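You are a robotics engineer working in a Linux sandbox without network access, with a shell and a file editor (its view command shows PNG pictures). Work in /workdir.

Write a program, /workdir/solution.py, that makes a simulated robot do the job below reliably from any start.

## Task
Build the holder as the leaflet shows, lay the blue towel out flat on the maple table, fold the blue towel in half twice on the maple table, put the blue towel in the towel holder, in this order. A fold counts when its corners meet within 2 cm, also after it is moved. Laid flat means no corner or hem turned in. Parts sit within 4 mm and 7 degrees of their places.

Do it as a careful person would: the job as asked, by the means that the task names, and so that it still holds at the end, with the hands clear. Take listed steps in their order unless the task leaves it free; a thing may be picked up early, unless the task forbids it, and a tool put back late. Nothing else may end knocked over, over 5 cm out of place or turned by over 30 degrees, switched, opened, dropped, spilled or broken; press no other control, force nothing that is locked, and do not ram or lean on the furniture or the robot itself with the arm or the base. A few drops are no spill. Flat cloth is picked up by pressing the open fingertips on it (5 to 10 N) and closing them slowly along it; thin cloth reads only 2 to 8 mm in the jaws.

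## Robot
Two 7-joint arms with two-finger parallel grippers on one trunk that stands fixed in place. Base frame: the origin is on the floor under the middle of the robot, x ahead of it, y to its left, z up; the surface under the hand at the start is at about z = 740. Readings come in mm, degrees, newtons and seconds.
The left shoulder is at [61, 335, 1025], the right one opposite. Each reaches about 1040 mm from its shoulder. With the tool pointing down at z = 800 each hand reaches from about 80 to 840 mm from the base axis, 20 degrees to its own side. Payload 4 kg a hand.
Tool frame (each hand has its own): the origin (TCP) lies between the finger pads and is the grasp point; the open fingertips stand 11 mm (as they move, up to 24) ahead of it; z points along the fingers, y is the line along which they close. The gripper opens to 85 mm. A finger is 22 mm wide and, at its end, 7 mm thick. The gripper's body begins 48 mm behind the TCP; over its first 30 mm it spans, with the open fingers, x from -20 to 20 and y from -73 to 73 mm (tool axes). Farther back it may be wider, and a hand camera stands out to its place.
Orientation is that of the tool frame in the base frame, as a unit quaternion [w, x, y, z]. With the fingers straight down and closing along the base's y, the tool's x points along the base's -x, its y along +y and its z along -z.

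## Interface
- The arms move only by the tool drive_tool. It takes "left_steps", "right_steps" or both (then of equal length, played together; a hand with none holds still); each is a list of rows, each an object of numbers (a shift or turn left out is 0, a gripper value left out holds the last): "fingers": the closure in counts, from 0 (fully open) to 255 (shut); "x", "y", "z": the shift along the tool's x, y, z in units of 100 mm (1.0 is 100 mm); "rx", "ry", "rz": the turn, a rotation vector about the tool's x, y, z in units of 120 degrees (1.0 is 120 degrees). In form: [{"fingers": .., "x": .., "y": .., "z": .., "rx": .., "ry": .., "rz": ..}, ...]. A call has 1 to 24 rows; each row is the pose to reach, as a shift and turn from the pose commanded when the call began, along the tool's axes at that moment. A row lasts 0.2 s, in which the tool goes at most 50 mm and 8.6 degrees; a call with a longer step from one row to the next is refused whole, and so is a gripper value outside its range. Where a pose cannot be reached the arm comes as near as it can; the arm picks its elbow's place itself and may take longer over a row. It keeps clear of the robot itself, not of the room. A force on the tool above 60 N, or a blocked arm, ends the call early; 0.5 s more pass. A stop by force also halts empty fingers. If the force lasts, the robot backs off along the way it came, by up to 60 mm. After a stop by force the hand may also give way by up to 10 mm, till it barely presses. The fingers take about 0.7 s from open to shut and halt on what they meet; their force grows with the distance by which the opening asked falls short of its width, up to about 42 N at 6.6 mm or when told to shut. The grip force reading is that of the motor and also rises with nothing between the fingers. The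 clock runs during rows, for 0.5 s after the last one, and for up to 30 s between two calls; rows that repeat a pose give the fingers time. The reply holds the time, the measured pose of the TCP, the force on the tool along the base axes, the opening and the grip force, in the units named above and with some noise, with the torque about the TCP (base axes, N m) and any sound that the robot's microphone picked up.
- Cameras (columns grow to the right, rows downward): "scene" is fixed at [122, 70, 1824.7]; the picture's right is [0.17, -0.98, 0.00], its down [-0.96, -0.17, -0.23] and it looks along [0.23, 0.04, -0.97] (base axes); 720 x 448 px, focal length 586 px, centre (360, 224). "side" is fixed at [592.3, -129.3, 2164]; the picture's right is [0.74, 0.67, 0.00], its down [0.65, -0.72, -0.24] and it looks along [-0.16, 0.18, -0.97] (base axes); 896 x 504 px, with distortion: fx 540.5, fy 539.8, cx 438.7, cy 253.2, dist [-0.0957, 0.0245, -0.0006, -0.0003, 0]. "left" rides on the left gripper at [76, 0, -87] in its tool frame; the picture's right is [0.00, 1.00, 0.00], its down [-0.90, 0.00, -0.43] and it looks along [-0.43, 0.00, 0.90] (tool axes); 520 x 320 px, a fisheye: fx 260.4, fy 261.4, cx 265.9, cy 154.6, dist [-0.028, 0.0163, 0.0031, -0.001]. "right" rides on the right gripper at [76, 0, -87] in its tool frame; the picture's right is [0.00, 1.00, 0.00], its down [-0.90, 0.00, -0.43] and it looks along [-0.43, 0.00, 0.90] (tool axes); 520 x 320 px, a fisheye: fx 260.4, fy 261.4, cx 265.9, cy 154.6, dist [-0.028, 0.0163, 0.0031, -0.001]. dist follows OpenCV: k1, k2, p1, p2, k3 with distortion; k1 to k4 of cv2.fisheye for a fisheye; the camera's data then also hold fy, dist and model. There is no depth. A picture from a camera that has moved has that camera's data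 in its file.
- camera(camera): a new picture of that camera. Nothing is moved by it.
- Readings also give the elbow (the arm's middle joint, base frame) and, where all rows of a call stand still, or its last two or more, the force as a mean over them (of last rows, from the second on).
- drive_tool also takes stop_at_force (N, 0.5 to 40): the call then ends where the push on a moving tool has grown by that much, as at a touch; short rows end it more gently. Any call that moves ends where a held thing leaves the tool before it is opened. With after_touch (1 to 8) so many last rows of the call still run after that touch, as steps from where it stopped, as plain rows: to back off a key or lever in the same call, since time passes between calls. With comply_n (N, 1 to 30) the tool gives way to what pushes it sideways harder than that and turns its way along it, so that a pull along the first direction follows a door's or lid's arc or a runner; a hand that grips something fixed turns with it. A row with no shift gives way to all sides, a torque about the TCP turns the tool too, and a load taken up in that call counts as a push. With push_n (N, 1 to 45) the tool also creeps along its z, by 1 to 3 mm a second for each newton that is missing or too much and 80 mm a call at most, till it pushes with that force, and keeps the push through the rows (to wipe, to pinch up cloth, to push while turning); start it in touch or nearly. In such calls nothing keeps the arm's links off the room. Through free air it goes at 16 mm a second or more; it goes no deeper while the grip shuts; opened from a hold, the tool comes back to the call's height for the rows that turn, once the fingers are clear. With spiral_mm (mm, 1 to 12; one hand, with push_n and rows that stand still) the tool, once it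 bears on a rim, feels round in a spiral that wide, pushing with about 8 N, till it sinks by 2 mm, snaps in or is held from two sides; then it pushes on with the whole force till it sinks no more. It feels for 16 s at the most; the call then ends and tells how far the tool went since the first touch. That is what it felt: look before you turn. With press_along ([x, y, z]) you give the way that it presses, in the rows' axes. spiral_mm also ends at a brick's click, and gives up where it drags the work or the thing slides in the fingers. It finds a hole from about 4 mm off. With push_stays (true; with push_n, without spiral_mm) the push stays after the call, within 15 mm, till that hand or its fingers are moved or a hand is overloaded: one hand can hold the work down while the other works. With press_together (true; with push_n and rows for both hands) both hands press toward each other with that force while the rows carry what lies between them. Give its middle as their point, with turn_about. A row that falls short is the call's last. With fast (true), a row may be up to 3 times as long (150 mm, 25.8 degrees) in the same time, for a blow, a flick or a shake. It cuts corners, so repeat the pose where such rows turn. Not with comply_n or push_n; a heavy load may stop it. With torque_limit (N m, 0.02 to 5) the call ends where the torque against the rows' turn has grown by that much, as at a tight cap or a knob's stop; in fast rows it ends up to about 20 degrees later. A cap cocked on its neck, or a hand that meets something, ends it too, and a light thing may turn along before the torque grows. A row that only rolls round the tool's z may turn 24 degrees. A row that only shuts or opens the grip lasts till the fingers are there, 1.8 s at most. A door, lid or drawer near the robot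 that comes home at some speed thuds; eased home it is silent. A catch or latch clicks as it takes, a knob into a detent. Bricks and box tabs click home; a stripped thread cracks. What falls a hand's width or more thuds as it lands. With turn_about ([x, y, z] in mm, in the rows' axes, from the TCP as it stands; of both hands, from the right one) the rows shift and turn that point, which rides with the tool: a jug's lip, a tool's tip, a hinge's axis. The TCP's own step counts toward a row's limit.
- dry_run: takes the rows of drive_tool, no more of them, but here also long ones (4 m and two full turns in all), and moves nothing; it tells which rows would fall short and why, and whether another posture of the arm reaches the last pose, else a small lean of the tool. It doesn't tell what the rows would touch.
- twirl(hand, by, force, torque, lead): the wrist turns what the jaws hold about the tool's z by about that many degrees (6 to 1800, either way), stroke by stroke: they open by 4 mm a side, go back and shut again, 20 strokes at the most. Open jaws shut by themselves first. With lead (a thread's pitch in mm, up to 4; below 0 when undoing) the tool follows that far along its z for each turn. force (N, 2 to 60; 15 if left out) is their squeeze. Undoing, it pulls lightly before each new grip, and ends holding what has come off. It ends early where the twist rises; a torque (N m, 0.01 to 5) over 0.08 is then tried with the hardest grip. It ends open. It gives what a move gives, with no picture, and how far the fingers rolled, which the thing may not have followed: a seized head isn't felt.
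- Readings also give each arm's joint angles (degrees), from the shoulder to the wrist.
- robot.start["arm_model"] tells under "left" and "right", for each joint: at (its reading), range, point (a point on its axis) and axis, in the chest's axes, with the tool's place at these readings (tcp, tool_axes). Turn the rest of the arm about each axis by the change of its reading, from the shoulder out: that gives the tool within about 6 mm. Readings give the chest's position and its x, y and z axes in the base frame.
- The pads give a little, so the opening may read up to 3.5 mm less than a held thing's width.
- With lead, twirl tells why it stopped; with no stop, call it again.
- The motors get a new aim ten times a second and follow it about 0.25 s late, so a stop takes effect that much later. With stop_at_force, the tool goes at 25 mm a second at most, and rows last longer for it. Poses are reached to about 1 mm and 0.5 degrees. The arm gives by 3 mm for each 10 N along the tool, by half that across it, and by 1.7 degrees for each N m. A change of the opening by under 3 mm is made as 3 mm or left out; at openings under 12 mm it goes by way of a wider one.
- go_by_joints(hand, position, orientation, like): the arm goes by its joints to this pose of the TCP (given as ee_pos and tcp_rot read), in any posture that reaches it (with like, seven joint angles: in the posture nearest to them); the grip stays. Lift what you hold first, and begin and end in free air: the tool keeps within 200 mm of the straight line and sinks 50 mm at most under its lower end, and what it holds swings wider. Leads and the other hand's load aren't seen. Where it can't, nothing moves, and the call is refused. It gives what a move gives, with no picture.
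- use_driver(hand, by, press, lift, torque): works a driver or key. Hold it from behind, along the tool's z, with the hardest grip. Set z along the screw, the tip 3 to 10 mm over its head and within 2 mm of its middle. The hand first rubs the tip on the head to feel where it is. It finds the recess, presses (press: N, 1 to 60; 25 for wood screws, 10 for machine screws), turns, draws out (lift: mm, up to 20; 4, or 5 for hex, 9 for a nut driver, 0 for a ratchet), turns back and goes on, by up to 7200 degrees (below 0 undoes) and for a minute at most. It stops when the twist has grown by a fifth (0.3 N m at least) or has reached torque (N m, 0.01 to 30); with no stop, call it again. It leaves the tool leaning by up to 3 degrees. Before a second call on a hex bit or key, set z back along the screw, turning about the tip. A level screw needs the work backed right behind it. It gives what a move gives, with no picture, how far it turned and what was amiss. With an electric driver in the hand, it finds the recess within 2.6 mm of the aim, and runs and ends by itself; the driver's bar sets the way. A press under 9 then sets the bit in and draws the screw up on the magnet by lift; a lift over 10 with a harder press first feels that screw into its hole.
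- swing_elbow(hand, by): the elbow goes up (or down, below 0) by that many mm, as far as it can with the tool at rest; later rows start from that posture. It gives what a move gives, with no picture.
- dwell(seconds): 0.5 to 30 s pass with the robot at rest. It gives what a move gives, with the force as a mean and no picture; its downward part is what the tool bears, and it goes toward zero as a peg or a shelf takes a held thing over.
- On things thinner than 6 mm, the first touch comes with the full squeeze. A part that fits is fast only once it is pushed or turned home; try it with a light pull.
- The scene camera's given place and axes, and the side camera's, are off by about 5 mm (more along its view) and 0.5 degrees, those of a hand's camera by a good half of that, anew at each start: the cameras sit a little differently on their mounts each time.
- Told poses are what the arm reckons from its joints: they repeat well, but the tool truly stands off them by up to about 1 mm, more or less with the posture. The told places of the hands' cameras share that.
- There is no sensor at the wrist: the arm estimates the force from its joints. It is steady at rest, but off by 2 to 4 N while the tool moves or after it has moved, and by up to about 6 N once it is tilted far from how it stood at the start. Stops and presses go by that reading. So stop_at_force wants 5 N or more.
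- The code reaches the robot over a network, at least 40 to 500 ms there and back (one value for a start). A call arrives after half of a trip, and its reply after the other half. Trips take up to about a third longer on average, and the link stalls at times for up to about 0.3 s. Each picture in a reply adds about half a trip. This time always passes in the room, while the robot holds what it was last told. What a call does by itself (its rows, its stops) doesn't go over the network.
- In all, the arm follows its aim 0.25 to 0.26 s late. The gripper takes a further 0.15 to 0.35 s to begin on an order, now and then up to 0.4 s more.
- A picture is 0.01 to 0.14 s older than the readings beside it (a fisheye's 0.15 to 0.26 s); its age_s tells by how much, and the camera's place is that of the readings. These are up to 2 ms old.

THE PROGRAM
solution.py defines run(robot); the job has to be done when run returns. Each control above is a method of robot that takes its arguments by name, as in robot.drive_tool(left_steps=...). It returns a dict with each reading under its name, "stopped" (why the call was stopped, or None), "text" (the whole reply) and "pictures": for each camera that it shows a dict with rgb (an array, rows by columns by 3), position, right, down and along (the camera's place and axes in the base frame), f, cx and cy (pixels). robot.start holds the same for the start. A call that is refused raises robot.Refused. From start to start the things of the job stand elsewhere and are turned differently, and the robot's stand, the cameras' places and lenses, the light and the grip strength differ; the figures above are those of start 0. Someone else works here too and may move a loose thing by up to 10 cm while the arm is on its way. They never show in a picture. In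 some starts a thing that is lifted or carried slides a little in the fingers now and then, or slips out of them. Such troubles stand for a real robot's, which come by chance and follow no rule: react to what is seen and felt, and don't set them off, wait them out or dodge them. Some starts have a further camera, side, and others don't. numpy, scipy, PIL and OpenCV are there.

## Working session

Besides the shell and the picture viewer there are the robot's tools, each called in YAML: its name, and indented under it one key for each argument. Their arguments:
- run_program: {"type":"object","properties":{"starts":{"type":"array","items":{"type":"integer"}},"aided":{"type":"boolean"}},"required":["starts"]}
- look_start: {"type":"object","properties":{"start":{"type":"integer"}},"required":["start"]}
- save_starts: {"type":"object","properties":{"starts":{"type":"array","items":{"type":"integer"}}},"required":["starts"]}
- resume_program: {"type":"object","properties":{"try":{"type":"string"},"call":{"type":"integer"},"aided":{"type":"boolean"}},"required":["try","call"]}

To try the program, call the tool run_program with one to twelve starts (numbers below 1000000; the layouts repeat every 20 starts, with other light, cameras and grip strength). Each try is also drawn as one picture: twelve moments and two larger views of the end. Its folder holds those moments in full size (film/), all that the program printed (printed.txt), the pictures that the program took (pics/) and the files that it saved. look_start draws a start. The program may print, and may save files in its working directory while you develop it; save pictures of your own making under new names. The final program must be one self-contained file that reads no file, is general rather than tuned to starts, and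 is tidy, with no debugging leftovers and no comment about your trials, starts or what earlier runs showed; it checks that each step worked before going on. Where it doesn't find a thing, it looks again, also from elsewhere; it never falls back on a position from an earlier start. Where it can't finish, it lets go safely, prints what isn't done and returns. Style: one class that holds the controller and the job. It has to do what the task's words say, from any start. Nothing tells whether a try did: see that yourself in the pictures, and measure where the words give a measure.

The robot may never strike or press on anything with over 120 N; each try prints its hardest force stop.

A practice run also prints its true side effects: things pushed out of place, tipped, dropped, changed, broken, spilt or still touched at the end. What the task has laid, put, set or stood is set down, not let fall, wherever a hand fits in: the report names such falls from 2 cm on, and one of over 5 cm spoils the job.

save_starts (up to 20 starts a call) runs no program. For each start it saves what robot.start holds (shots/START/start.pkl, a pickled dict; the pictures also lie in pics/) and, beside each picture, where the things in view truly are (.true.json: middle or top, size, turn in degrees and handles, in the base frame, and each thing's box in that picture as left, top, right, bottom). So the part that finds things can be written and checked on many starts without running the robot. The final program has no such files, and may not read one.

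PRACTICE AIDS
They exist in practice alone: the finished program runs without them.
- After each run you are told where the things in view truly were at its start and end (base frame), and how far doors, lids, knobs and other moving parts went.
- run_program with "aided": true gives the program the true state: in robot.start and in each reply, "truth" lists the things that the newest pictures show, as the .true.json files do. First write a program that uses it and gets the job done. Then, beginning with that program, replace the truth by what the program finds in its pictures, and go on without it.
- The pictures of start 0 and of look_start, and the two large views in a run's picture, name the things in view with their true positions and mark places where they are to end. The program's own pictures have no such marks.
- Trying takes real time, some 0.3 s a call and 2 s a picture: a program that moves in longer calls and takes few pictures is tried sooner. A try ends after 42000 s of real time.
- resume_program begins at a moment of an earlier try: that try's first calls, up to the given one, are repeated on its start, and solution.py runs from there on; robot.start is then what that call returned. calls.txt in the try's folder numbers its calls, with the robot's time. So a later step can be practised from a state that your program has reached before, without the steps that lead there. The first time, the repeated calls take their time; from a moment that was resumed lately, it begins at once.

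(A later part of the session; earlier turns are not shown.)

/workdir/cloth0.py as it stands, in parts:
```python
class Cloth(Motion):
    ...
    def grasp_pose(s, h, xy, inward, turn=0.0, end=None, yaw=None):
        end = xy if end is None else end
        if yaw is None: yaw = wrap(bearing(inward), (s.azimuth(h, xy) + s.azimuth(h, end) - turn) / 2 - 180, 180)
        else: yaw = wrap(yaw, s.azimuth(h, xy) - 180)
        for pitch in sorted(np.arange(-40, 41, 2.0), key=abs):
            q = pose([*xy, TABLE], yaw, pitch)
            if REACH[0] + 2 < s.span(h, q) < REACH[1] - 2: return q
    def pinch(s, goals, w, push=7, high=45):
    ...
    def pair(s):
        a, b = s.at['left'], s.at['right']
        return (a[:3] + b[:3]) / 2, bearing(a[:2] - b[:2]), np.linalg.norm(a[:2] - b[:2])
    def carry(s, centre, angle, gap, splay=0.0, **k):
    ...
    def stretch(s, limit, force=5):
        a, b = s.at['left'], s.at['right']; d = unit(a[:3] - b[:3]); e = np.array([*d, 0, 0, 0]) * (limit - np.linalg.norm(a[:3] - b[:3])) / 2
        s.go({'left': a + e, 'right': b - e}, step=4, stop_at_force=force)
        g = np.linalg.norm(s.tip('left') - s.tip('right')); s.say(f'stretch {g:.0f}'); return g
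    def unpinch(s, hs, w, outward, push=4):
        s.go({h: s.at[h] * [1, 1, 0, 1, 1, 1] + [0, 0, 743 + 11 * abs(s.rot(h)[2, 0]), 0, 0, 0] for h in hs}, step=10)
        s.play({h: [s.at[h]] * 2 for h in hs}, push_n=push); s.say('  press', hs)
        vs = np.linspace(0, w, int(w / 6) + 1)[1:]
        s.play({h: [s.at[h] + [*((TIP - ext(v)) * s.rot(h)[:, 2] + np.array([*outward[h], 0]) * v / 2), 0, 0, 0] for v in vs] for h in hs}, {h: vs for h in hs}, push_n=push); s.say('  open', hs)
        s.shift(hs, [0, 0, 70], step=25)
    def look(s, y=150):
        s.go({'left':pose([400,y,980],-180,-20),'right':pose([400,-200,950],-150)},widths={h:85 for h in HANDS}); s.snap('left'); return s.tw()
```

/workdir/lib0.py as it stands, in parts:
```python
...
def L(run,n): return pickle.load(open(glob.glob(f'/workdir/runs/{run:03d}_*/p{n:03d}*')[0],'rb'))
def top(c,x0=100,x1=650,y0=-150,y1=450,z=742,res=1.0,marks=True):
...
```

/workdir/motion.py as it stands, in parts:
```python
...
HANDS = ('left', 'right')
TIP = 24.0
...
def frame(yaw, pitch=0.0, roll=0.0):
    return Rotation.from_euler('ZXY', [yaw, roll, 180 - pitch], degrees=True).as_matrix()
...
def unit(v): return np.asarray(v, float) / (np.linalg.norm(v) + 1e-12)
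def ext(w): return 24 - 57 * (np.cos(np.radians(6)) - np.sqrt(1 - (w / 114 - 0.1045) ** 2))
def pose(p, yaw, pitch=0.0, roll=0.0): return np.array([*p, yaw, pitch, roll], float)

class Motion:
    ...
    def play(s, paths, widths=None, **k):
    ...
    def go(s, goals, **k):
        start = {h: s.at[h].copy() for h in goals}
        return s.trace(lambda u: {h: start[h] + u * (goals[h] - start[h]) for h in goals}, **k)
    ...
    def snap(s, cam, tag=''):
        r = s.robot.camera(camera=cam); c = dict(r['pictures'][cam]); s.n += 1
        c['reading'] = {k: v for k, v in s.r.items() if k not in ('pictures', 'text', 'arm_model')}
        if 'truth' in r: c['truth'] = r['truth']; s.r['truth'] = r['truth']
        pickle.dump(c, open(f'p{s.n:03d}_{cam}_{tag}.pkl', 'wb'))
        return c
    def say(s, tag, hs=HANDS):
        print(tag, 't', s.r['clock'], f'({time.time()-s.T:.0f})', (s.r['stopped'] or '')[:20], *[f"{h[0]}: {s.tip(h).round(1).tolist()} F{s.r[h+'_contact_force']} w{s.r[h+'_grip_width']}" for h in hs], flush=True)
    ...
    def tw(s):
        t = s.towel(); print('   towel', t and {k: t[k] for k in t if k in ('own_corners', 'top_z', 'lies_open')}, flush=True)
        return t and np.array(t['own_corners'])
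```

View /workdir/v/a.png

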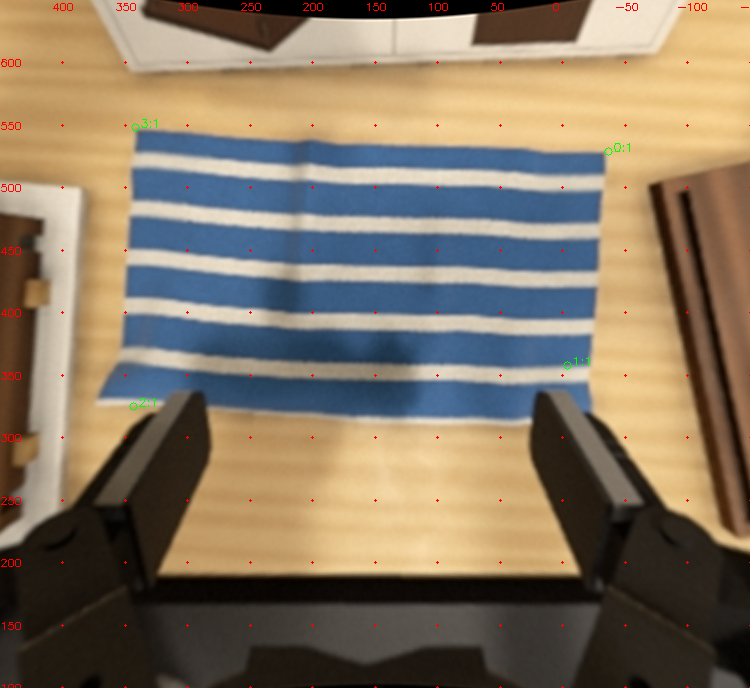

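```bash
cd /workdir; ls; cat motion.py cloth0.py; cat e8.py; cat lib0.py; cat mont.py
```

```text
base.py
cloth0.py
e1.py
e2.py
e3.py
e4.py
e5.py
e6.py
e7.py
e8.py
lib0.py
m1.py
mont.py
motion.py
pics
runs
shots
solution.py
start0
v
import numpy as np, cv2, time, pickle
from scipy.spatial.transform import Rotation
HANDS = ('left', 'right')
TIP = 24.0
WRIST = 309.0
REACH = (268.0, 705.0)
TABLE = 740.0

def frame(yaw, pitch=0.0, roll=0.0):
    return Rotation.from_euler('ZXY', [yaw, roll, 180 - pitch], degrees=True).as_matrix()
def heading(deg): return np.array([np.cos(np.radians(deg)), np.sin(np.radians(deg))])
def bearing(v): return float(np.degrees(np.arctan2(v[1], v[0])))
def wrap(deg, about=0.0, period=360.0): return about + (deg - about + period / 2) % period - period / 2
def unit(v): return np.asarray(v, float) / (np.linalg.norm(v) + 1e-12)
def ext(w): return 24 - 57 * (np.cos(np.radians(6)) - np.sqrt(1 - (w / 114 - 0.1045) ** 2))
def pose(p, yaw, pitch=0.0, roll=0.0): return np.array([*p, yaw, pitch, roll], float)

class Motion:
    """pose = (x, y, z of the shut fingertips, yaw, pitch, roll)"""
    def __init__(s, robot):
        s.robot = robot; s.r = robot.start; s.n = 0; s.T = time.time()
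        if 'left_ee_pos' not in s.r: s.r = robot.dwell(seconds=0.5)
        s.shoulder = {'left': np.array([61, 335, 1025.]), 'right': np.array([61, -335, 1025.])}
        s.cmd = {}; s.at = {}
        for h in HANDS: s.sync(h)
    def sync(s, h):
        R = s.rot(h); s.cmd[h] = (s.pos(h), R)
        y, r, p = Rotation.from_matrix(R @ np.diag([-1., 1, -1])).as_euler('ZXY', degrees=True)
        q7 = s.r[h + '_joint angles'][6] * (1 if h == 'left' else -1)
        fore = s.pos(h) - WRIST * R[:, 2] - np.array(s.r[h + '_elbow'])
        s.at[h] = pose(s.tip(h), wrap(y, bearing(fore) - 180 - q7), -p, r)
    def pos(s, h): return np.array(s.r[h + '_ee_pos'], float)
    def rot(s, h):
        w, x, y, z = s.r[h + '_tcp_rot']; return Rotation.from_quat([x, y, z, w]).as_matrix()
    def tip(s, h): return s.pos(h) + TIP * s.rot(h)[:, 2]
    def force(s, h): return np.array(s.r[h + '_contact_force'], float)
    def width(s, h): return s.r[h + '_grip_width']
    def span(s, h, q): return np.linalg.norm(q[:3] - (TIP + WRIST) * frame(*q[3:])[:, 2] - s.shoulder[h])
    def tool(s, h, q):
        R = frame(*q[3:]); v = q[:3] - s.shoulder[h]; r = np.linalg.norm(v); l = TIP + WRIST
        lo, hi = (np.arccos(np.clip((r * r + l * l - d * d) / (2 * l * r), -1, 1)) for d in REACH)
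        phi = np.arccos(np.clip(R[:, 2] @ v / r, -1, 1))
        R = Rotation.from_rotvec(unit(np.cross(v, R[:, 2])) * (np.clip(phi, lo, hi) - phi)).as_matrix() @ R
        return q[:3] - TIP * R[:, 2], R
    def play(s, paths, widths=None, **k):
        n = len(next(iter(paths.values())))
        for i in range(0, n, 24):
            rows = {}
            for h, path in paths.items():
                p0, R0 = s.cmd[h]; rr = []
                for j in range(i, min(n, i + 24)):
                    p, R = s.tool(h, path[j])
                    d = R0.T @ (p - p0) / 100; v = Rotation.from_matrix(R0.T @ R).as_rotvec(degrees=True) / 120
                    r = dict(zip(('x', 'y', 'z', 'rx', 'ry', 'rz'), map(float, (*d, *v))))
                    if widths and h in widths: r['fingers'] = float(np.clip(255 * (1 - np.broadcast_to(widths[h], n)[j] / 85), 0, 255))
                    rr.append(r)
                rows[h + '_steps'] = rr
            s.r = s.robot.drive_tool(**rows, **k)
            ok = not s.r['stopped']
            for h, path in paths.items():
                q = path[min(n, i + 24) - 1]; p, R = s.tool(h, q)
                off = np.linalg.norm(s.pos(h) - p); ao = np.degrees(Rotation.from_matrix(R.T @ s.rot(h)).magnitude())
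                if 'push_n' in k and ao < 3:
                    s.at[h] = pose(s.tip(h), *q[3:]); s.cmd[h] = (s.pos(h) + 0.3 * k['push_n'] * R[:, 2], R)
                    s.at[h][:3] += 0.3 * k['push_n'] * R[:, 2]
                elif s.r['stopped'] or off > 8 or ao > 3:
                    if not s.r['stopped']: print('   SHORT', h, round(off), round(ao), s.r[h + '_joint angles'], [l[:200] for l in s.r['text'].split('\n') if 'row' in l])
                    s.sync(h); ok = False
                else:
                    s.at[h] = q.copy(); s.cmd[h] = (p if off < 1.5 else s.pos(h), R if ao < 0.7 else s.rot(h))
            if not ok: return False
        return True
    def trace(s, curve, step=40.0, turn=7.5, hold=0, widths=None, ease=False, **k):
        t = np.linspace(0, 1, 41); fine = [curve(u) for u in t]; cost = np.zeros(40)
        for h in fine[0]:
            T = [s.tool(h, f[h]) for f in fine]
            cost = np.maximum(cost, [max(np.linalg.norm(b[0] - a[0]) / step, np.degrees(Rotation.from_matrix(a[1].T @ b[1]).magnitude()) / turn) for a, b in zip(T, T[1:])])
        total = np.concatenate([[0], np.cumsum(cost + 1e-6)])
        n = max(1, int(np.ceil(total[-1] + (2 if ease else 0))))
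        gains = np.ones(n)
        if ease and n > 4: gains[[0, 1, -2, -1]] = (0.33, 0.67, 0.67, 0.33)
        rows = [curve(u) for u in np.interp(np.cumsum(gains) / gains.sum() * total[-1], total, t)]
        rows += rows[-1:] * hold
        return s.play({h: [r[h] for r in rows] for h in fine[0]}, widths, **k)
    def go(s, goals, **k):
        start = {h: s.at[h].copy() for h in goals}
        return s.trace(lambda u: {h: start[h] + u * (goals[h] - start[h]) for h in goals}, **k)
    def shift(s, hands, d, **k):
        return s.go({h: s.at[h] + [*d, 0, 0, 0] for h in hands}, **k)
    def snap(s, cam, tag=''):
        r = s.robot.camera(camera=cam); c = dict(r['pictures'][cam]); s.n += 1
        c['reading'] = {k: v for k, v in s.r.items() if k not in ('pictures', 'text', 'arm_model')}
        if 'truth' in r: c['truth'] = r['truth']; s.r['truth'] = r['truth']
        pickle.dump(c, open(f'p{s.n:03d}_{cam}_{tag}.pkl', 'wb'))
        return c
    def say(s, tag, hs=HANDS):
        print(tag, 't', s.r['clock'], f'({time.time()-s.T:.0f})', (s.r['stopped'] or '')[:20], *[f"{h[0]}: {s.tip(h).round(1).tolist()} F{s.r[h+'_contact_force']} w{s.r[h+'_grip_width']}" for h in hs], flush=True)
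    def towel(s):
        for t in s.r.get('truth', []):
            if t['name'] == 'blue towel': return t
    def tw(s):
        t = s.towel(); print('   towel', t and {k: t[k] for k in t if k in ('own_corners', 'top_z', 'lies_open')}, flush=True)
        return t and np.array(t['own_corners'])
class Cloth(Motion):
    def azimuth(s, h, p): return bearing(np.asarray(p)[:2] - s.shoulder[h][:2])
    def grasp_pose(s, h, xy, inward, turn=0.0, end=None, yaw=None):
        end = xy if end is None else end
        if yaw is None: yaw = wrap(bearing(inward), (s.azimuth(h, xy) + s.azimuth(h, end) - turn) / 2 - 180, 180)
        else: yaw = wrap(yaw, s.azimuth(h, xy) - 180)
        for pitch in sorted(np.arange(-40, 41, 2.0), key=abs):
            q = pose([*xy, TABLE], yaw, pitch)
            if REACH[0] + 2 < s.span(h, q) < REACH[1] - 2: return q
    def pinch(s, goals, w, push=7, high=45):
        hs = list(goals)
        def at(h, v, z):
            q = goals[h].copy(); R = frame(*q[3:])
            q[:3] += (TIP - ext(v)) * R[:, 2]; q[2] += z + 11 * abs(R[2, 0]); return q
        assert s.go({h: at(h, w, high) for h in hs}, widths={h: w for h in hs}, hold=1)
        s.go({h: at(h, w, 3) for h in hs}, step=22)
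        s.play({h: [s.at[h]] * 3 for h in hs}, push_n=push); s.say('  press', hs)
        vs = np.linspace(w, 0, int(w / 6) + 1)[1:]
        s.play({h: [s.at[h] + at(h, v, 0) - at(h, w, 0) for v in vs] for h in hs}, {h: vs for h in hs}, push_n=push); s.say('  shut', hs)
    def pair(s):
        a, b = s.at['left'], s.at['right']
        return (a[:3] + b[:3]) / 2, bearing(a[:2] - b[:2]), np.linalg.norm(a[:2] - b[:2])
    def carry(s, centre, angle, gap, splay=0.0, **k):
        c0, a0, g0 = s.pair(); da = wrap(angle - a0); q0 = {h: s.at[h].copy() for h in HANDS}
        def curve(u):
            c = c0 + u * (np.asarray(centre) - c0); d = np.array([*heading(a0 + u * da), 0]) * (g0 + u * (gap - g0)) / 2; out = {}
            for h, sg in zip(HANDS, (1, -1)):
                y = q0[h][3] + da; lean = -sg * splay * np.array([np.sin(np.radians(y)), np.cos(np.radians(y))])
                out[h] = pose(c + sg * d, q0[h][3] + u * da, *(q0[h][4:] + u * (lean - q0[h][4:])))
            return out
        return s.trace(curve, **k)
    def stretch(s, limit, force=5):
        a, b = s.at['left'], s.at['right']; d = unit(a[:3] - b[:3]); e = np.array([*d, 0, 0, 0]) * (limit - np.linalg.norm(a[:3] - b[:3])) / 2
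        s.go({'left': a + e, 'right': b - e}, step=4, stop_at_force=force)
        g = np.linalg.norm(s.tip('left') - s.tip('right')); s.say(f'stretch {g:.0f}'); return g
    def unpinch(s, hs, w, outward, push=4):
        s.go({h: s.at[h] * [1, 1, 0, 1, 1, 1] + [0, 0, 743 + 11 * abs(s.rot(h)[2, 0]), 0, 0, 0] for h in hs}, step=10)
        s.play({h: [s.at[h]] * 2 for h in hs}, push_n=push); s.say('  press', hs)
        vs = np.linspace(0, w, int(w / 6) + 1)[1:]
        s.play({h: [s.at[h] + [*((TIP - ext(v)) * s.rot(h)[:, 2] + np.array([*outward[h], 0]) * v / 2), 0, 0, 0] for v in vs] for h in hs}, {h: vs for h in hs}, push_n=push); s.say('  open', hs)
        s.shift(hs, [0, 0, 70], step=25)
    def look(s, y=150):
        s.go({'left':pose([400,y,980],-180,-20),'right':pose([400,-200,950],-150)},widths={h:85 for h in HANDS}); s.snap('left'); return s.tw()
def run(robot):
    b = Cloth(robot)
    g=150
    assert b.carry([410,-50,1135],180,g,20,step=25,ease=True,hold=4); b.say('start'); b.snap('side'); b.tw()
    assert b.carry([410,335,755],180,g,12,step=26); b.say('laid'); b.snap('side'); b.tw()
    b.unpinch(HANDS,54,{'left':(-1,0),'right':(1,0)})
    b.look()
import pickle, json, glob, cv2, numpy as np
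def load(s): return pickle.load(open(f'/workdir/shots/{s}/start.pkl','rb'))
def proj(c,P):
    P=np.asarray(P,float); d=P-np.asarray(c['position'])
    x=d@np.asarray(c['right']); y=d@np.asarray(c['down']); z=d@np.asarray(c['along'])
    m=c.get('model'); fx=c['f']; fy=c.get('fy',fx)
    if m=='fisheye':
        r=np.hypot(x,y)+1e-9; th=np.arctan2(r,z); k=c['dist']; t2=th*th
        td=th*(1+t2*(k[0]+t2*(k[1]+t2*(k[2]+t2*k[3])))); a=x/r*td; b=y/r*td
    else:
        a=x/z; b=y/z
        if m:
            k1,k2,p1,p2,k3=c['dist']; r2=a*a+b*b; g=1+r2*(k1+r2*(k2+r2*k3))
            a,b=a*g+2*p1*a*b+p2*(r2+2*a*a), b*g+p1*(r2+2*b*b)+2*p2*a*b
    return np.stack([fx*a+c['cx'],fy*b+c['cy']],-1)
def plane(c,o,u,v,w,h,res=1.0):
    U,V=np.meshgrid(np.arange(0,w,res),np.arange(0,h,res))
    P=np.asarray(o,float)+U[...,None]*np.asarray(u,float)+V[...,None]*np.asarray(v,float)
    p=proj(c,P).astype(np.float32)
    return cv2.remap(np.ascontiguousarray(c['rgb'][:,:,::-1]),p[...,0],p[...,1],cv2.INTER_CUBIC)
def L(run,n): return pickle.load(open(glob.glob(f'/workdir/runs/{run:03d}_*/p{n:03d}*')[0],'rb'))
def top(c,x0=100,x1=650,y0=-150,y1=450,z=742,res=1.0,marks=True):
    im=plane(c,[x1,y1,z],[0,-1,0],[-1,0,0],y1-y0,x1-x0,res)
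    if marks:
        for x in range(int(np.ceil(x0/50))*50,x1,50):
            cv2.putText(im,str(x),(0,int((x1-x)/res)+4),0,0.35,(0,0,255))
            for y in range(int(np.ceil(y0/50))*50,y1,50): cv2.circle(im,(int((y1-y)/res),int((x1-x)/res)),1,(0,0,255),-1)
        for y in range(int(np.ceil(y0/50))*50,y1,50): cv2.putText(im,str(y),(int((y1-y)/res)-10,10),0,0.35,(0,0,255))
        for t in c.get('truth',[]):
            if t['name']=='blue towel':
                for i,k in enumerate(t['own_corners']):
                    p=(int((y1-k[1])/res),int((x1-k[0])/res)); cv2.circle(im,p,4,(0,255,0),1); cv2.putText(im,f'{i}:{k[2]-740:.0f}',(p[0]+5,p[1]),0,0.4,(0,255,0))
    return im
import sys, glob, cv2, numpy as np, pickle, os
# usage: mont.py out cols width gamma files...
out, cols, w, g = sys.argv[1], int(sys.argv[2]), int(sys.argv[3]), float(sys.argv[4])
ims=[]
for f in sys.argv[5:]:
    im = pickle.load(open(f,'rb'))['rgb'][:,:,::-1] if f.endswith('pkl') else cv2.imread(f)
    im=(255*(im/255.)**g).astype(np.uint8)
    im=cv2.resize(im,(w,int(w*im.shape[0]/im.shape[1])),interpolation=cv2.INTER_CUBIC if w>im.shape[1] else cv2.INTER_AREA)
    cv2.putText(im,os.path.basename(f)[:-4],(4,14),0,0.5,(0,0,255),1)
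    ims.append(im)
h=max(i.shape[0] for i in ims)
ims=[np.pad(i,((0,h-i.shape[0]),(0,0),(0,0))) for i in ims]
while len(ims)%cols: ims.append(np.zeros_like(ims[0]))
cv2.imwrite(out,np.vstack([np.hstack(ims[i:i+cols]) for i in range(0,len(ims),cols)]))
```

View /workdir/start0/pics/000_scene.png

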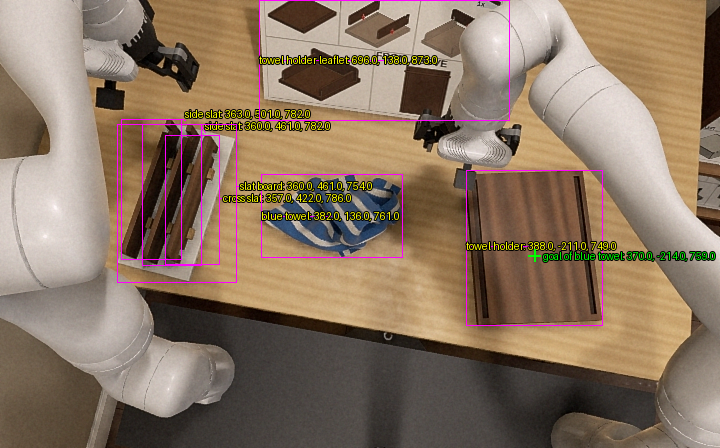

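```bash
cd /workdir; ls v | head -80; ls runs; ls runs/012*; cat runs/012*/calls.txt | cut -c1-150; cat runs/012*/printed.txt
```

```text
a.png
b.png
m0.png
m12.png
m16.png
m4.png
m8.png
002_start0
003_start0
004_start0
005_start0
006_start0
007_start0
008_start0
009_start0
010_start0
011_start0
012_start0
calls.txt
film
film.png
p001_side_.pkl
p002_side_.pkl
p003_left_.pkl
pics
printed.txt
solution.py
1 5.2 s drive_tool
2 5.4 s camera
3 6.9 s drive_tool
4 8.0 s drive_tool
5 9.2 s drive_tool
6 12.7 s drive_tool
7 12.9 s camera
8 14.9 s drive_tool
9 15.9 s drive_tool
10 17.2 s drive_tool
11 20.5 s drive_tool
12 21.8 s drive_tool
13 22.1 s camera
14 24.3 s drive_tool
15 26.6 s drive_tool
16 31.0 s drive_tool
17 31.2 s camera
18 36.4 s drive_tool
19 36.6 s camera
20 37.8 s drive_tool
21 38.9 s drive_tool
22 41.4 s drive_tool
23 42.8 s drive_tool
24 47.7 s drive_tool
25 47.9 s camera
start t 31.0 (29)  l: [335.9, -49.1, 1135.8] F[0.6, 0.8, -1.1] w13.3 r: [485.5, -49.8, 1134.1] F[0.1, -0.6, -1.1] w2.2
   towel {'top_z': 1162.0, 'own_corners': [[515.0, -75.0, 778.0], [338.0, -35.0, 805.0], [325.0, -48.0, 1136.0], [497.0, -35.0, 1121.0]], 'lies_open': 0.11}
laid t 36.4 (65)  l: [332.9, 333.8, 753.9] F[0.6, -0.7, 0.7] w13.3 r: [483.9, 337.1, 756.3] F[-0.8, -0.2, -0.5] w2.2
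   towel {'top_z': 781.0, 'own_corners': [[529.0, -37.0, 741.0], [358.0, -4.0, 741.0], [322.0, 335.0, 755.0], [498.0, 349.0, 744.0]], 'lies_open': 0.71}
  press t 38.9 (86)  l: [335.4, 333.8, 743.5] F[-0.9, 0.9, 2.8] w13.3 r: [485.5, 335.8, 746.3] F[-0.2, -0.4, 3.2] w2.2
  open t 41.4 (100)  l: [310.1, 333.6, 742.9] F[1.9, -2.1, 4.4] w54.0 r: [512.7, 338.0, 741.2] F[0.2, -0.6, 3.4] w54.4
   towel {'top_z': 767.0, 'own_corners': [[529.0, -37.0, 741.0], [358.0, -4.0, 741.0], [325.0, 343.0, 741.0], [548.0, 342.0, 741.0]], 'lies_open': 0.78}
```

```bash
cd /workdir; cat > e9.py <<'EOF'
def run(robot):
    b = Cloth(robot)
    b.snap('side'); C=b.tw()
    a,c=C[3,:2],C[0,:2]   # left, right
    w=40
    u=unit(a-c); n=np.array([-u[1],u[0]])  # inward (-x)
    ga=a-u*(w/2+9)+n*12; gc=c+u*(w/2+9)+n*12
    b.pinch({'left':b.grasp_pose('left',ga,n),'right':b.grasp_pose('right',gc,n)},w)
    cen,ang,g=b.pair(); print(cen,ang,g)
    b.carry([cen[0]-100,cen[1],900],ang,g,step=25); b.say('up')
    b.carry([240,150,1050],90,g,step=25,ease=True); b.say('up')
    g=b.stretch(400); b.snap('side'); b.tw()
    b.carry([240,150,1035],90,g-8,step=25,hold=4)
    b.carry([505,150,755],90,g-8,step=22); b.say('laid'); b.snap('side'); b.tw()
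    b.unpinch(HANDS,w,{'left':(0,1),'right':(0,-1)})
    b.look()
EOF
cat motion.py cloth0.py e9.py > solution.py
```

```text
(no output)
```

resume_program:
  try: "012_start0"
  call: 25
  aided: true

```text
start 0: the program ran to its end; ended at 82 s after 18 calls; force stops 0; side effects: none; picture: runs/013_start0/film.png
truly, at the start (base frame, mm): towel holder middle [388.0, -211.0, 749.0], turned -78.0 degrees; side slat middle [363.0, 501.0, 782.0], turned -94.0 degrees; side slat middle [360.0, 461.0, 782.0], turned -94.0 degrees; cross slat middle [357.0, 422.0, 786.0], turned -94.0 degrees; blue towel middle [382.0, 136.0, 761.0], its own corners [[458.0, 46.0, 741.0], [402.0, 133.0, 741.0], [352.0, 297.0, 741.0], [470.0, 141.0, 741.0]], 27% lying open; maple table top [585.0, 120.0, 740.0], turned -90.0 degrees; towel holder top [370.0, -214.0, 759.0], turned -78.0 degrees; towel holder leaflet middle [696.0, 138.0, 873.0], turned -88.0 degrees; slat board middle [360.0, 461.0, 754.0], turned -94.0 degrees
truly, at the end (base frame, mm): towel holder middle [388.0, -211.0, 749.0], turned -78.0 degrees; side slat middle [363.0, 501.0, 782.0], turned -94.0 degrees; side slat middle [360.0, 461.0, 782.0], turned -94.0 degrees; cross slat middle [357.0, 422.0, 786.0], turned -94.0 degrees; blue towel middle [397.0, 156.0, 744.0], its own corners [[527.0, -41.0, 741.0], [260.0, -15.0, 741.0], [290.0, 359.0, 751.0], [515.0, 338.0, 741.0]], 88% lying open; maple table top [585.0, 120.0, 740.0], turned -90.0 degrees; towel holder top [370.0, -214.0, 759.0], turned -78.0 degrees; towel holder leaflet middle [696.0, 138.0, 873.0], turned -88.0 degrees; slat board middle [360.0, 461.0, 754.0], turned -94.0 degrees
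   towel {'top_z': 767.0, 'own_corners': [[529.0, -37.0, 741.0], [358.0, -4.0, 741.0], [325.0, 343.0, 741.0], [548.0, 342.0, 741.0]], 'lies_open': 0.78}
  press t 53.3 (10)  l: [534.6, 313.3, 740.1] F[-2.5, -1.4, 9.6] w40.3 r: [519.1, -7.8, 739.8] F[0.4, -1.1, 8.3] w40.0
  shut t 60.4 (51)  l: [535.0, 309.2, 741.8] F[-0.3, -5.5, 7.6] w5.9 r: [519.3, -2.8, 741.8] F[2.1, 5.8, 6.2] w6.3
[527.164707   153.17071791 739.70206261] 87.11077928391337 312.3679632079124
up t 62.7 (63)  l: [433.7, 309.4, 898.2] F[-0.2, -8.2, -0.3] w2.2 r: [418.0, -1.9, 898.2] F[0.5, 7.1, -1.7] w6.3
up t 65.8 (77)  l: [240.9, 306.8, 1049.6] F[-0.7, -7.9, -2.8] w2.2 r: [240.8, -4.5, 1051.0] F[2.2, 7.2, 0.4] w6.3
stretch 311 t 67.1 (84) stopped in row 3 (le l: [240.3, 306.4, 1049.5] F[0.7, -5.8, -0.4] w2.2 r: [239.6, -4.2, 1050.0] F[1.0, 7.1, 0.1] w5.9
   towel {'top_z': 1062.0, 'own_corners': [[253.0, 3.0, 1033.0], [237.0, -18.0, 811.0], [207.0, 359.0, 829.0], [252.0, 305.0, 1029.0]], 'lies_open': 0.18}
laid t 73.3 (113)  l: [504.9, 306.9, 755.0] F[-1.4, -8.0, 0.4] w2.2 r: [505.3, -0.4, 756.5] F[0.2, 5.8, 0.8] w2.2
   towel {'top_z': 770.0, 'own_corners': [[519.0, -8.0, 741.0], [261.0, -15.0, 741.0], [290.0, 359.0, 751.0], [516.0, 321.0, 741.0]], 'lies_open': 0.85}
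  press t 75.8 (125)  l: [505.5, 302.4, 744.4] F[-0.1, -2.9, 5.4] w2.2 r: [505.6, -2.2, 745.2] F[1.7, 3.5, 5.6] w2.2
  open t 77.7 (133)  l: [505.8, 322.0, 739.8] F[-0.1, -4.1, 7.2] w41.1 r: [504.9, -22.4, 739.9] F[1.1, 2.0, 3.9] w40.0
   towel {'top_z': 772.0, 'own_corners': [[527.0, -41.0, 741.0], [260.0, -15.0, 741.0], [290.0, 359.0, 751.0], [515.0, 338.0, 741.0]], 'lies_open': 0.88}
```

```bash
cd /workdir; cat > tv.py <<'EOF'
import sys
from lib0 import *
# usage: tv.py run n [n...] -> v/a.png
run=int(sys.argv[1]); ims=[]
for n in sys.argv[2:]:
    c=L(run,int(n)); ims.append(top(c,150,620,-150,450,res=1.0 if len(sys.argv)>3 else 0.6))
while len(ims)>1 and len(ims)%2: ims.append(np.zeros_like(ims[0]))
cv2.imwrite('v/a.png',ims[0] if len(ims)==1 else np.vstack([np.hstack(ims[i:i+2]) for i in range(0,len(ims),2)]))
EOF
ls runs/013*; python tv.py 13 2 3 4
```

```text
calls.txt
film
film.png
p001_side_.pkl
p002_side_.pkl
p003_side_.pkl
p004_left_.pkl
pics
printed.txt
solution.py
```

View /workdir/v/a.png

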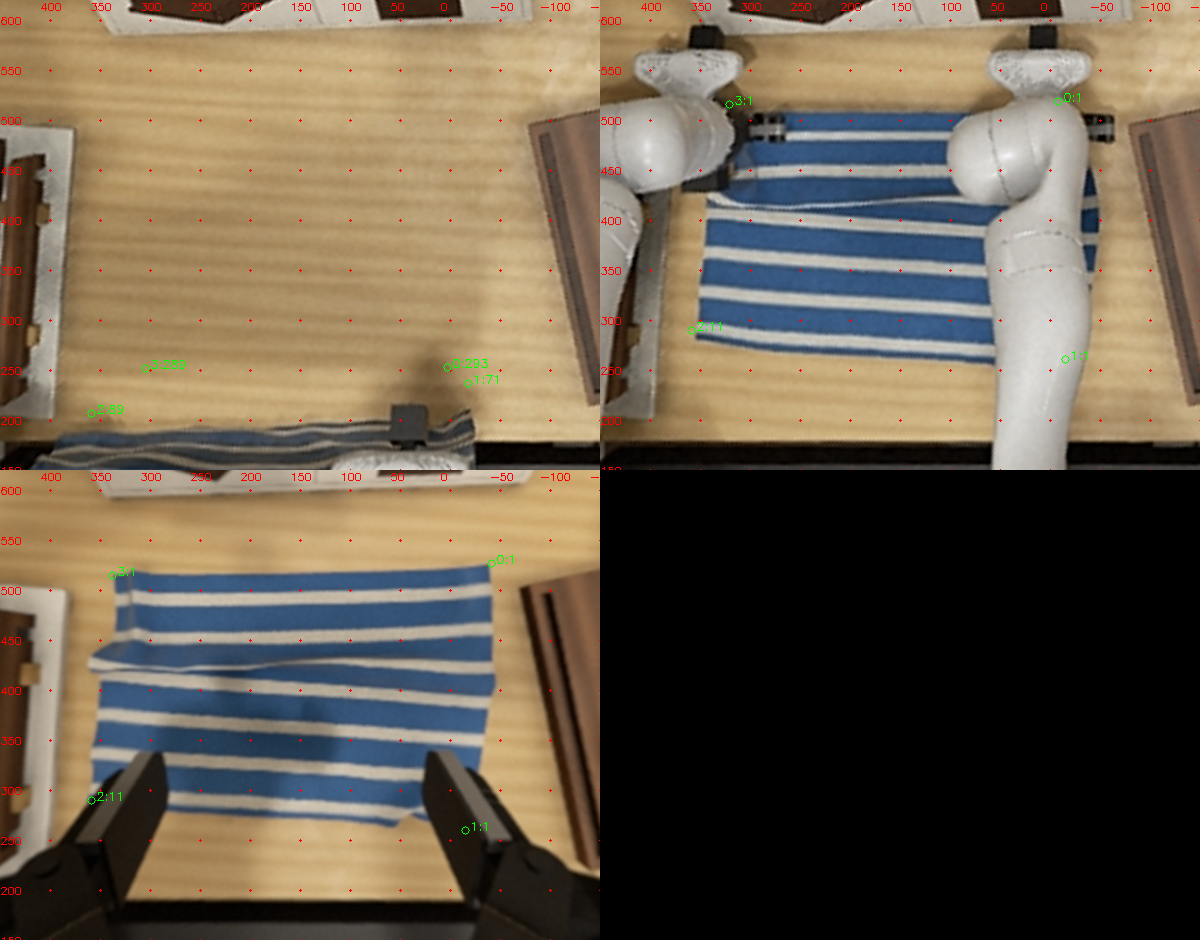

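View /workdir/runs/013_start0/film.png

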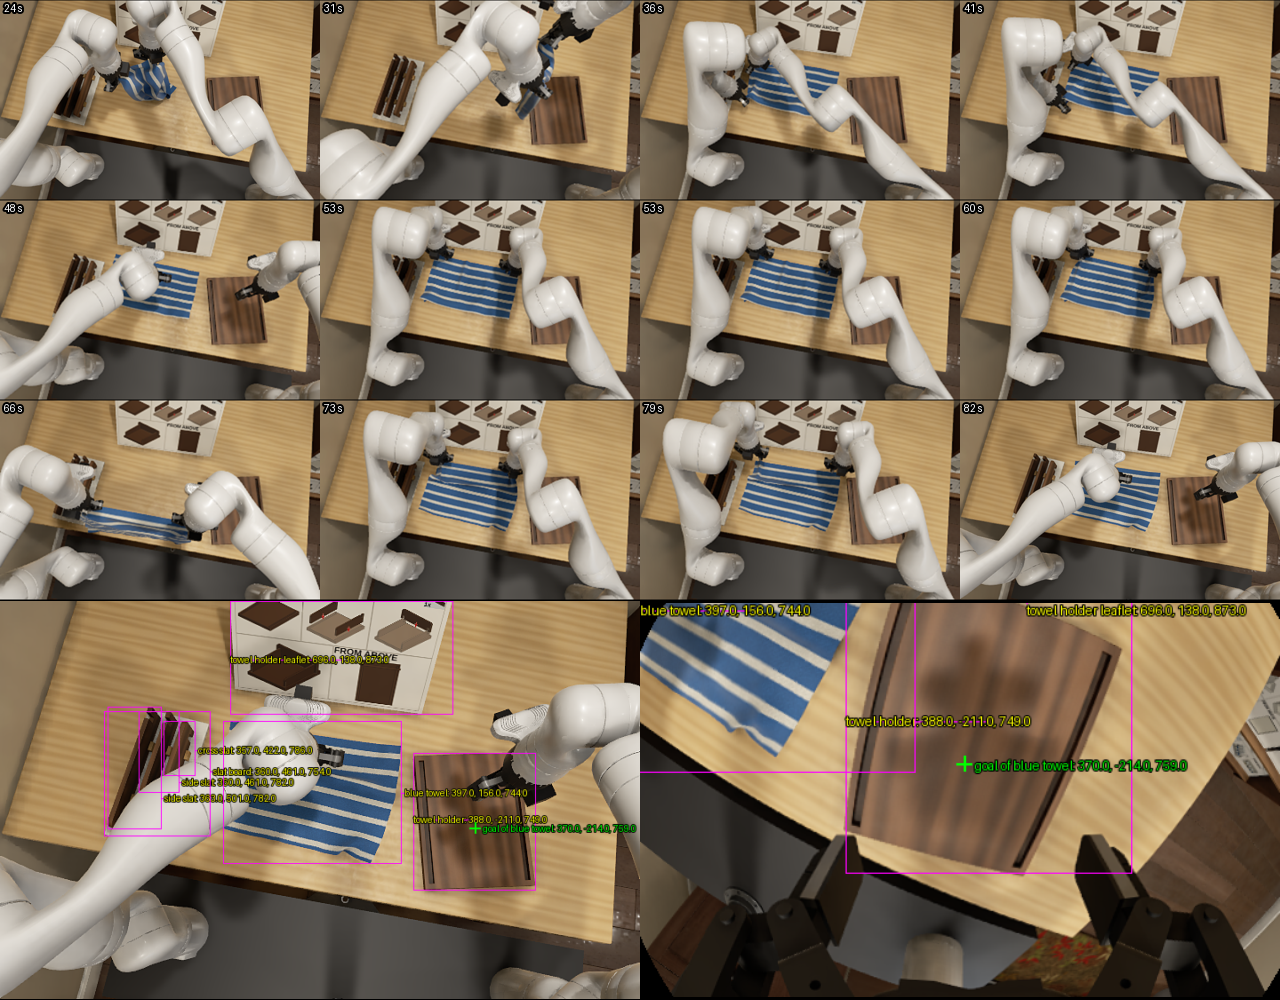

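```bash
cd /workdir; cat > cloth1.py <<'EOF'
class Cloth1(Cloth):
    def pinch(s, goals, w, push=7, high=45, slide=None, rate=6):
        hs = list(goals); slide = slide or {h: (0, 0) for h in hs}
        def at(h, v, z):
            q = goals[h].copy(); R = frame(*q[3:])
            q[:3] += (TIP - ext(v)) * R[:, 2]; q[2] += z + 11 * abs(R[2, 0]); q[:2] += np.array(slide[h]) * (w - v) / 2; return q
        assert s.go({h: at(h, w, high) for h in hs}, widths={h: w for h in hs}, hold=1)
        s.go({h: at(h, w, 3) for h in hs}, step=22)
        s.play({h: [s.at[h]] * 3 for h in hs}, push_n=push); s.say('  press', hs)
        vs = np.linspace(w, 0, int(w / rate) + 1)[1:]
        s.play({h: [s.at[h] + at(h, v, 0) - at(h, w, 0) for v in vs] for h in hs}, {h: vs for h in hs}, push_n=push); s.say('  shut', hs)
    def look(s, y=150):
        s.go({'left':pose([330,y,980],-180,-20),'right':pose([400,-200,950],-150)},widths={h:85 for h in HANDS}); s.snap('left'); return s.tw()
EOF
cat > e10.py <<'EOF'
def run(robot):
    b = Cloth1(robot)
    b.snap('side'); C=b.tw()
    a,c=C[3,:2],C[0,:2]   # left, right
    w=30
    u=unit(a-c); n=np.array([-u[1],u[0]])  # inward (-x)
    ga=a-u*(w/2+9)+n*12; gc=c+u*(w/2+9)+n*12
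    b.pinch({'left':b.grasp_pose('left',ga,n),'right':b.grasp_pose('right',gc,n)},w,slide={'left':-u,'right':u})
    cen,ang,g=b.pair(); print(cen,ang,g)
    b.carry([cen[0]-100,cen[1],900],ang,g,step=25); b.say('up')
    b.carry([210,150,1050],90,g,step=25,ease=True,hold=5); b.say('up')
    b.snap('side'); b.tw()
    b.carry([210,150,1010],90,g,step=25); b.snap('side'); b.tw()
    b.carry([470,150,775],90,g,step=22); b.say('laid'); b.snap('side'); b.tw()
    b.carry([525,150,755],90,g,step=15); b.say('laid'); b.snap('side'); b.tw()
    b.unpinch(HANDS,w,{'left':(0,1),'right':(0,-1)})
    b.look()
EOF
cat motion.py cloth0.py cloth1.py e10.py > solution.py
```

```text
(no output)
```

resume_program:
  try: "012_start0"
  call: 25
  aided: true

```text
start 0: the program ran to its end; ended at 77 s after 20 calls; force stops 0; side effects: none; picture: runs/014_start0/film.png
truly, at the start (base frame, mm): towel holder middle [388.0, -211.0, 749.0], turned -78.0 degrees; side slat middle [363.0, 501.0, 782.0], turned -94.0 degrees; side slat middle [360.0, 461.0, 782.0], turned -94.0 degrees; cross slat middle [357.0, 422.0, 786.0], turned -94.0 degrees; blue towel middle [382.0, 136.0, 761.0], its own corners [[458.0, 46.0, 741.0], [402.0, 133.0, 741.0], [352.0, 297.0, 741.0], [470.0, 141.0, 741.0]], 27% lying open; maple table top [585.0, 120.0, 740.0], turned -90.0 degrees; towel holder top [370.0, -214.0, 759.0], turned -78.0 degrees; towel holder leaflet middle [696.0, 138.0, 873.0], turned -88.0 degrees; slat board middle [360.0, 461.0, 754.0], turned -94.0 degrees
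truly, at the end (base frame, mm): towel holder middle [388.0, -211.0, 749.0], turned -78.0 degrees; side slat middle [363.0, 501.0, 782.0], turned -94.0 degrees; side slat middle [360.0, 461.0, 782.0], turned -94.0 degrees; cross slat middle [357.0, 422.0, 786.0], turned -94.0 degrees; blue towel middle [415.0, 166.0, 743.0], its own corners [[527.0, -41.0, 741.0], [360.0, -4.0, 741.0], [326.0, 341.0, 741.0], [551.0, 353.0, 743.0]], 80% lying open; maple table top [585.0, 120.0, 740.0], turned -90.0 degrees; towel holder top [370.0, -214.0, 759.0], turned -78.0 degrees; slat board middle [360.0, 461.0, 754.0], turned -94.0 degrees; towel holder leaflet middle [696.0, 138.0, 873.0], turned -88.0 degrees
   towel {'top_z': 767.0, 'own_corners': [[529.0, -37.0, 741.0], [358.0, -4.0, 741.0], [325.0, 343.0, 741.0], [548.0, 342.0, 741.0]], 'lies_open': 0.78}
  press t 53.3 (11)  l: [535.4, 317.2, 741.1] F[-1.6, -2.2, 8.3] w30.0 r: [519.6, -12.6, 741.1] F[-0.3, -1.1, 7.0] w30.0
  shut t 55.0 (18)  l: [536.1, 304.2, 741.9] F[0.8, -0.3, 7.5] w1.5 r: [521.6, 1.5, 741.3] F[0.7, -1.3, 6.8] w0.0
[528.89718255 152.84549662 739.50033577] 87.25726410484648 303.0537681070769
up t 57.3 (25)  l: [433.6, 303.5, 898.8] F[-0.3, -0.1, -0.1] w0.0 r: [419.9, 2.4, 897.2] F[1.9, -0.8, 0.4] w0.0
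up t 61.6 (32)  l: [211.1, 301.5, 1049.5] F[0.5, 1.4, -1.8] w0.0 r: [209.4, -0.6, 1049.3] F[1.1, 0.0, -0.1] w0.0
   towel {'top_z': 764.0, 'own_corners': [[527.0, -34.0, 741.0], [360.0, -3.0, 741.0], [326.0, 341.0, 743.0], [552.0, 336.0, 744.0]], 'lies_open': 0.78}
   towel {'top_z': 764.0, 'own_corners': [[527.0, -34.0, 741.0], [360.0, -3.0, 741.0], [326.0, 341.0, 743.0], [552.0, 336.0, 744.0]], 'lies_open': 0.78}
laid t 67.2 (46)  l: [471.7, 300.9, 774.2] F[-0.2, 0.6, -0.7] w0.0 r: [470.9, -1.4, 775.0] F[0.6, 0.3, 0.5] w0.0
   towel {'top_z': 764.0, 'own_corners': [[527.0, -34.0, 741.0], [360.0, -3.0, 741.0], [326.0, 341.0, 743.0], [552.0, 336.0, 744.0]], 'lies_open': 0.78}
laid t 68.9 (52)  l: [524.4, 301.0, 755.7] F[-0.3, 0.5, -1.7] w0.0 r: [526.0, -1.9, 755.7] F[0.4, -0.1, 1.2] w0.0
   towel {'top_z': 764.0, 'own_corners': [[527.0, -34.0, 741.0], [360.0, -3.0, 741.0], [326.0, 341.0, 743.0], [552.0, 336.0, 744.0]], 'lies_open': 0.78}
  press t 71.3 (63)  l: [524.8, 301.1, 741.5] F[0.2, -0.2, 2.9] w0.0 r: [525.6, -1.2, 741.8] F[0.0, 0.2, 0.7] w0.0
  open t 73.0 (72)  l: [524.7, 315.5, 741.4] F[0.3, -4.3, 3.6] w30.0 r: [525.7, -17.2, 741.5] F[0.1, -0.1, 0.5] w30.3
   towel {'top_z': 765.0, 'own_corners': [[527.0, -41.0, 741.0], [360.0, -4.0, 741.0], [326.0, 341.0, 741.0], [551.0, 353.0, 743.0]], 'lies_open': 0.8}
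```

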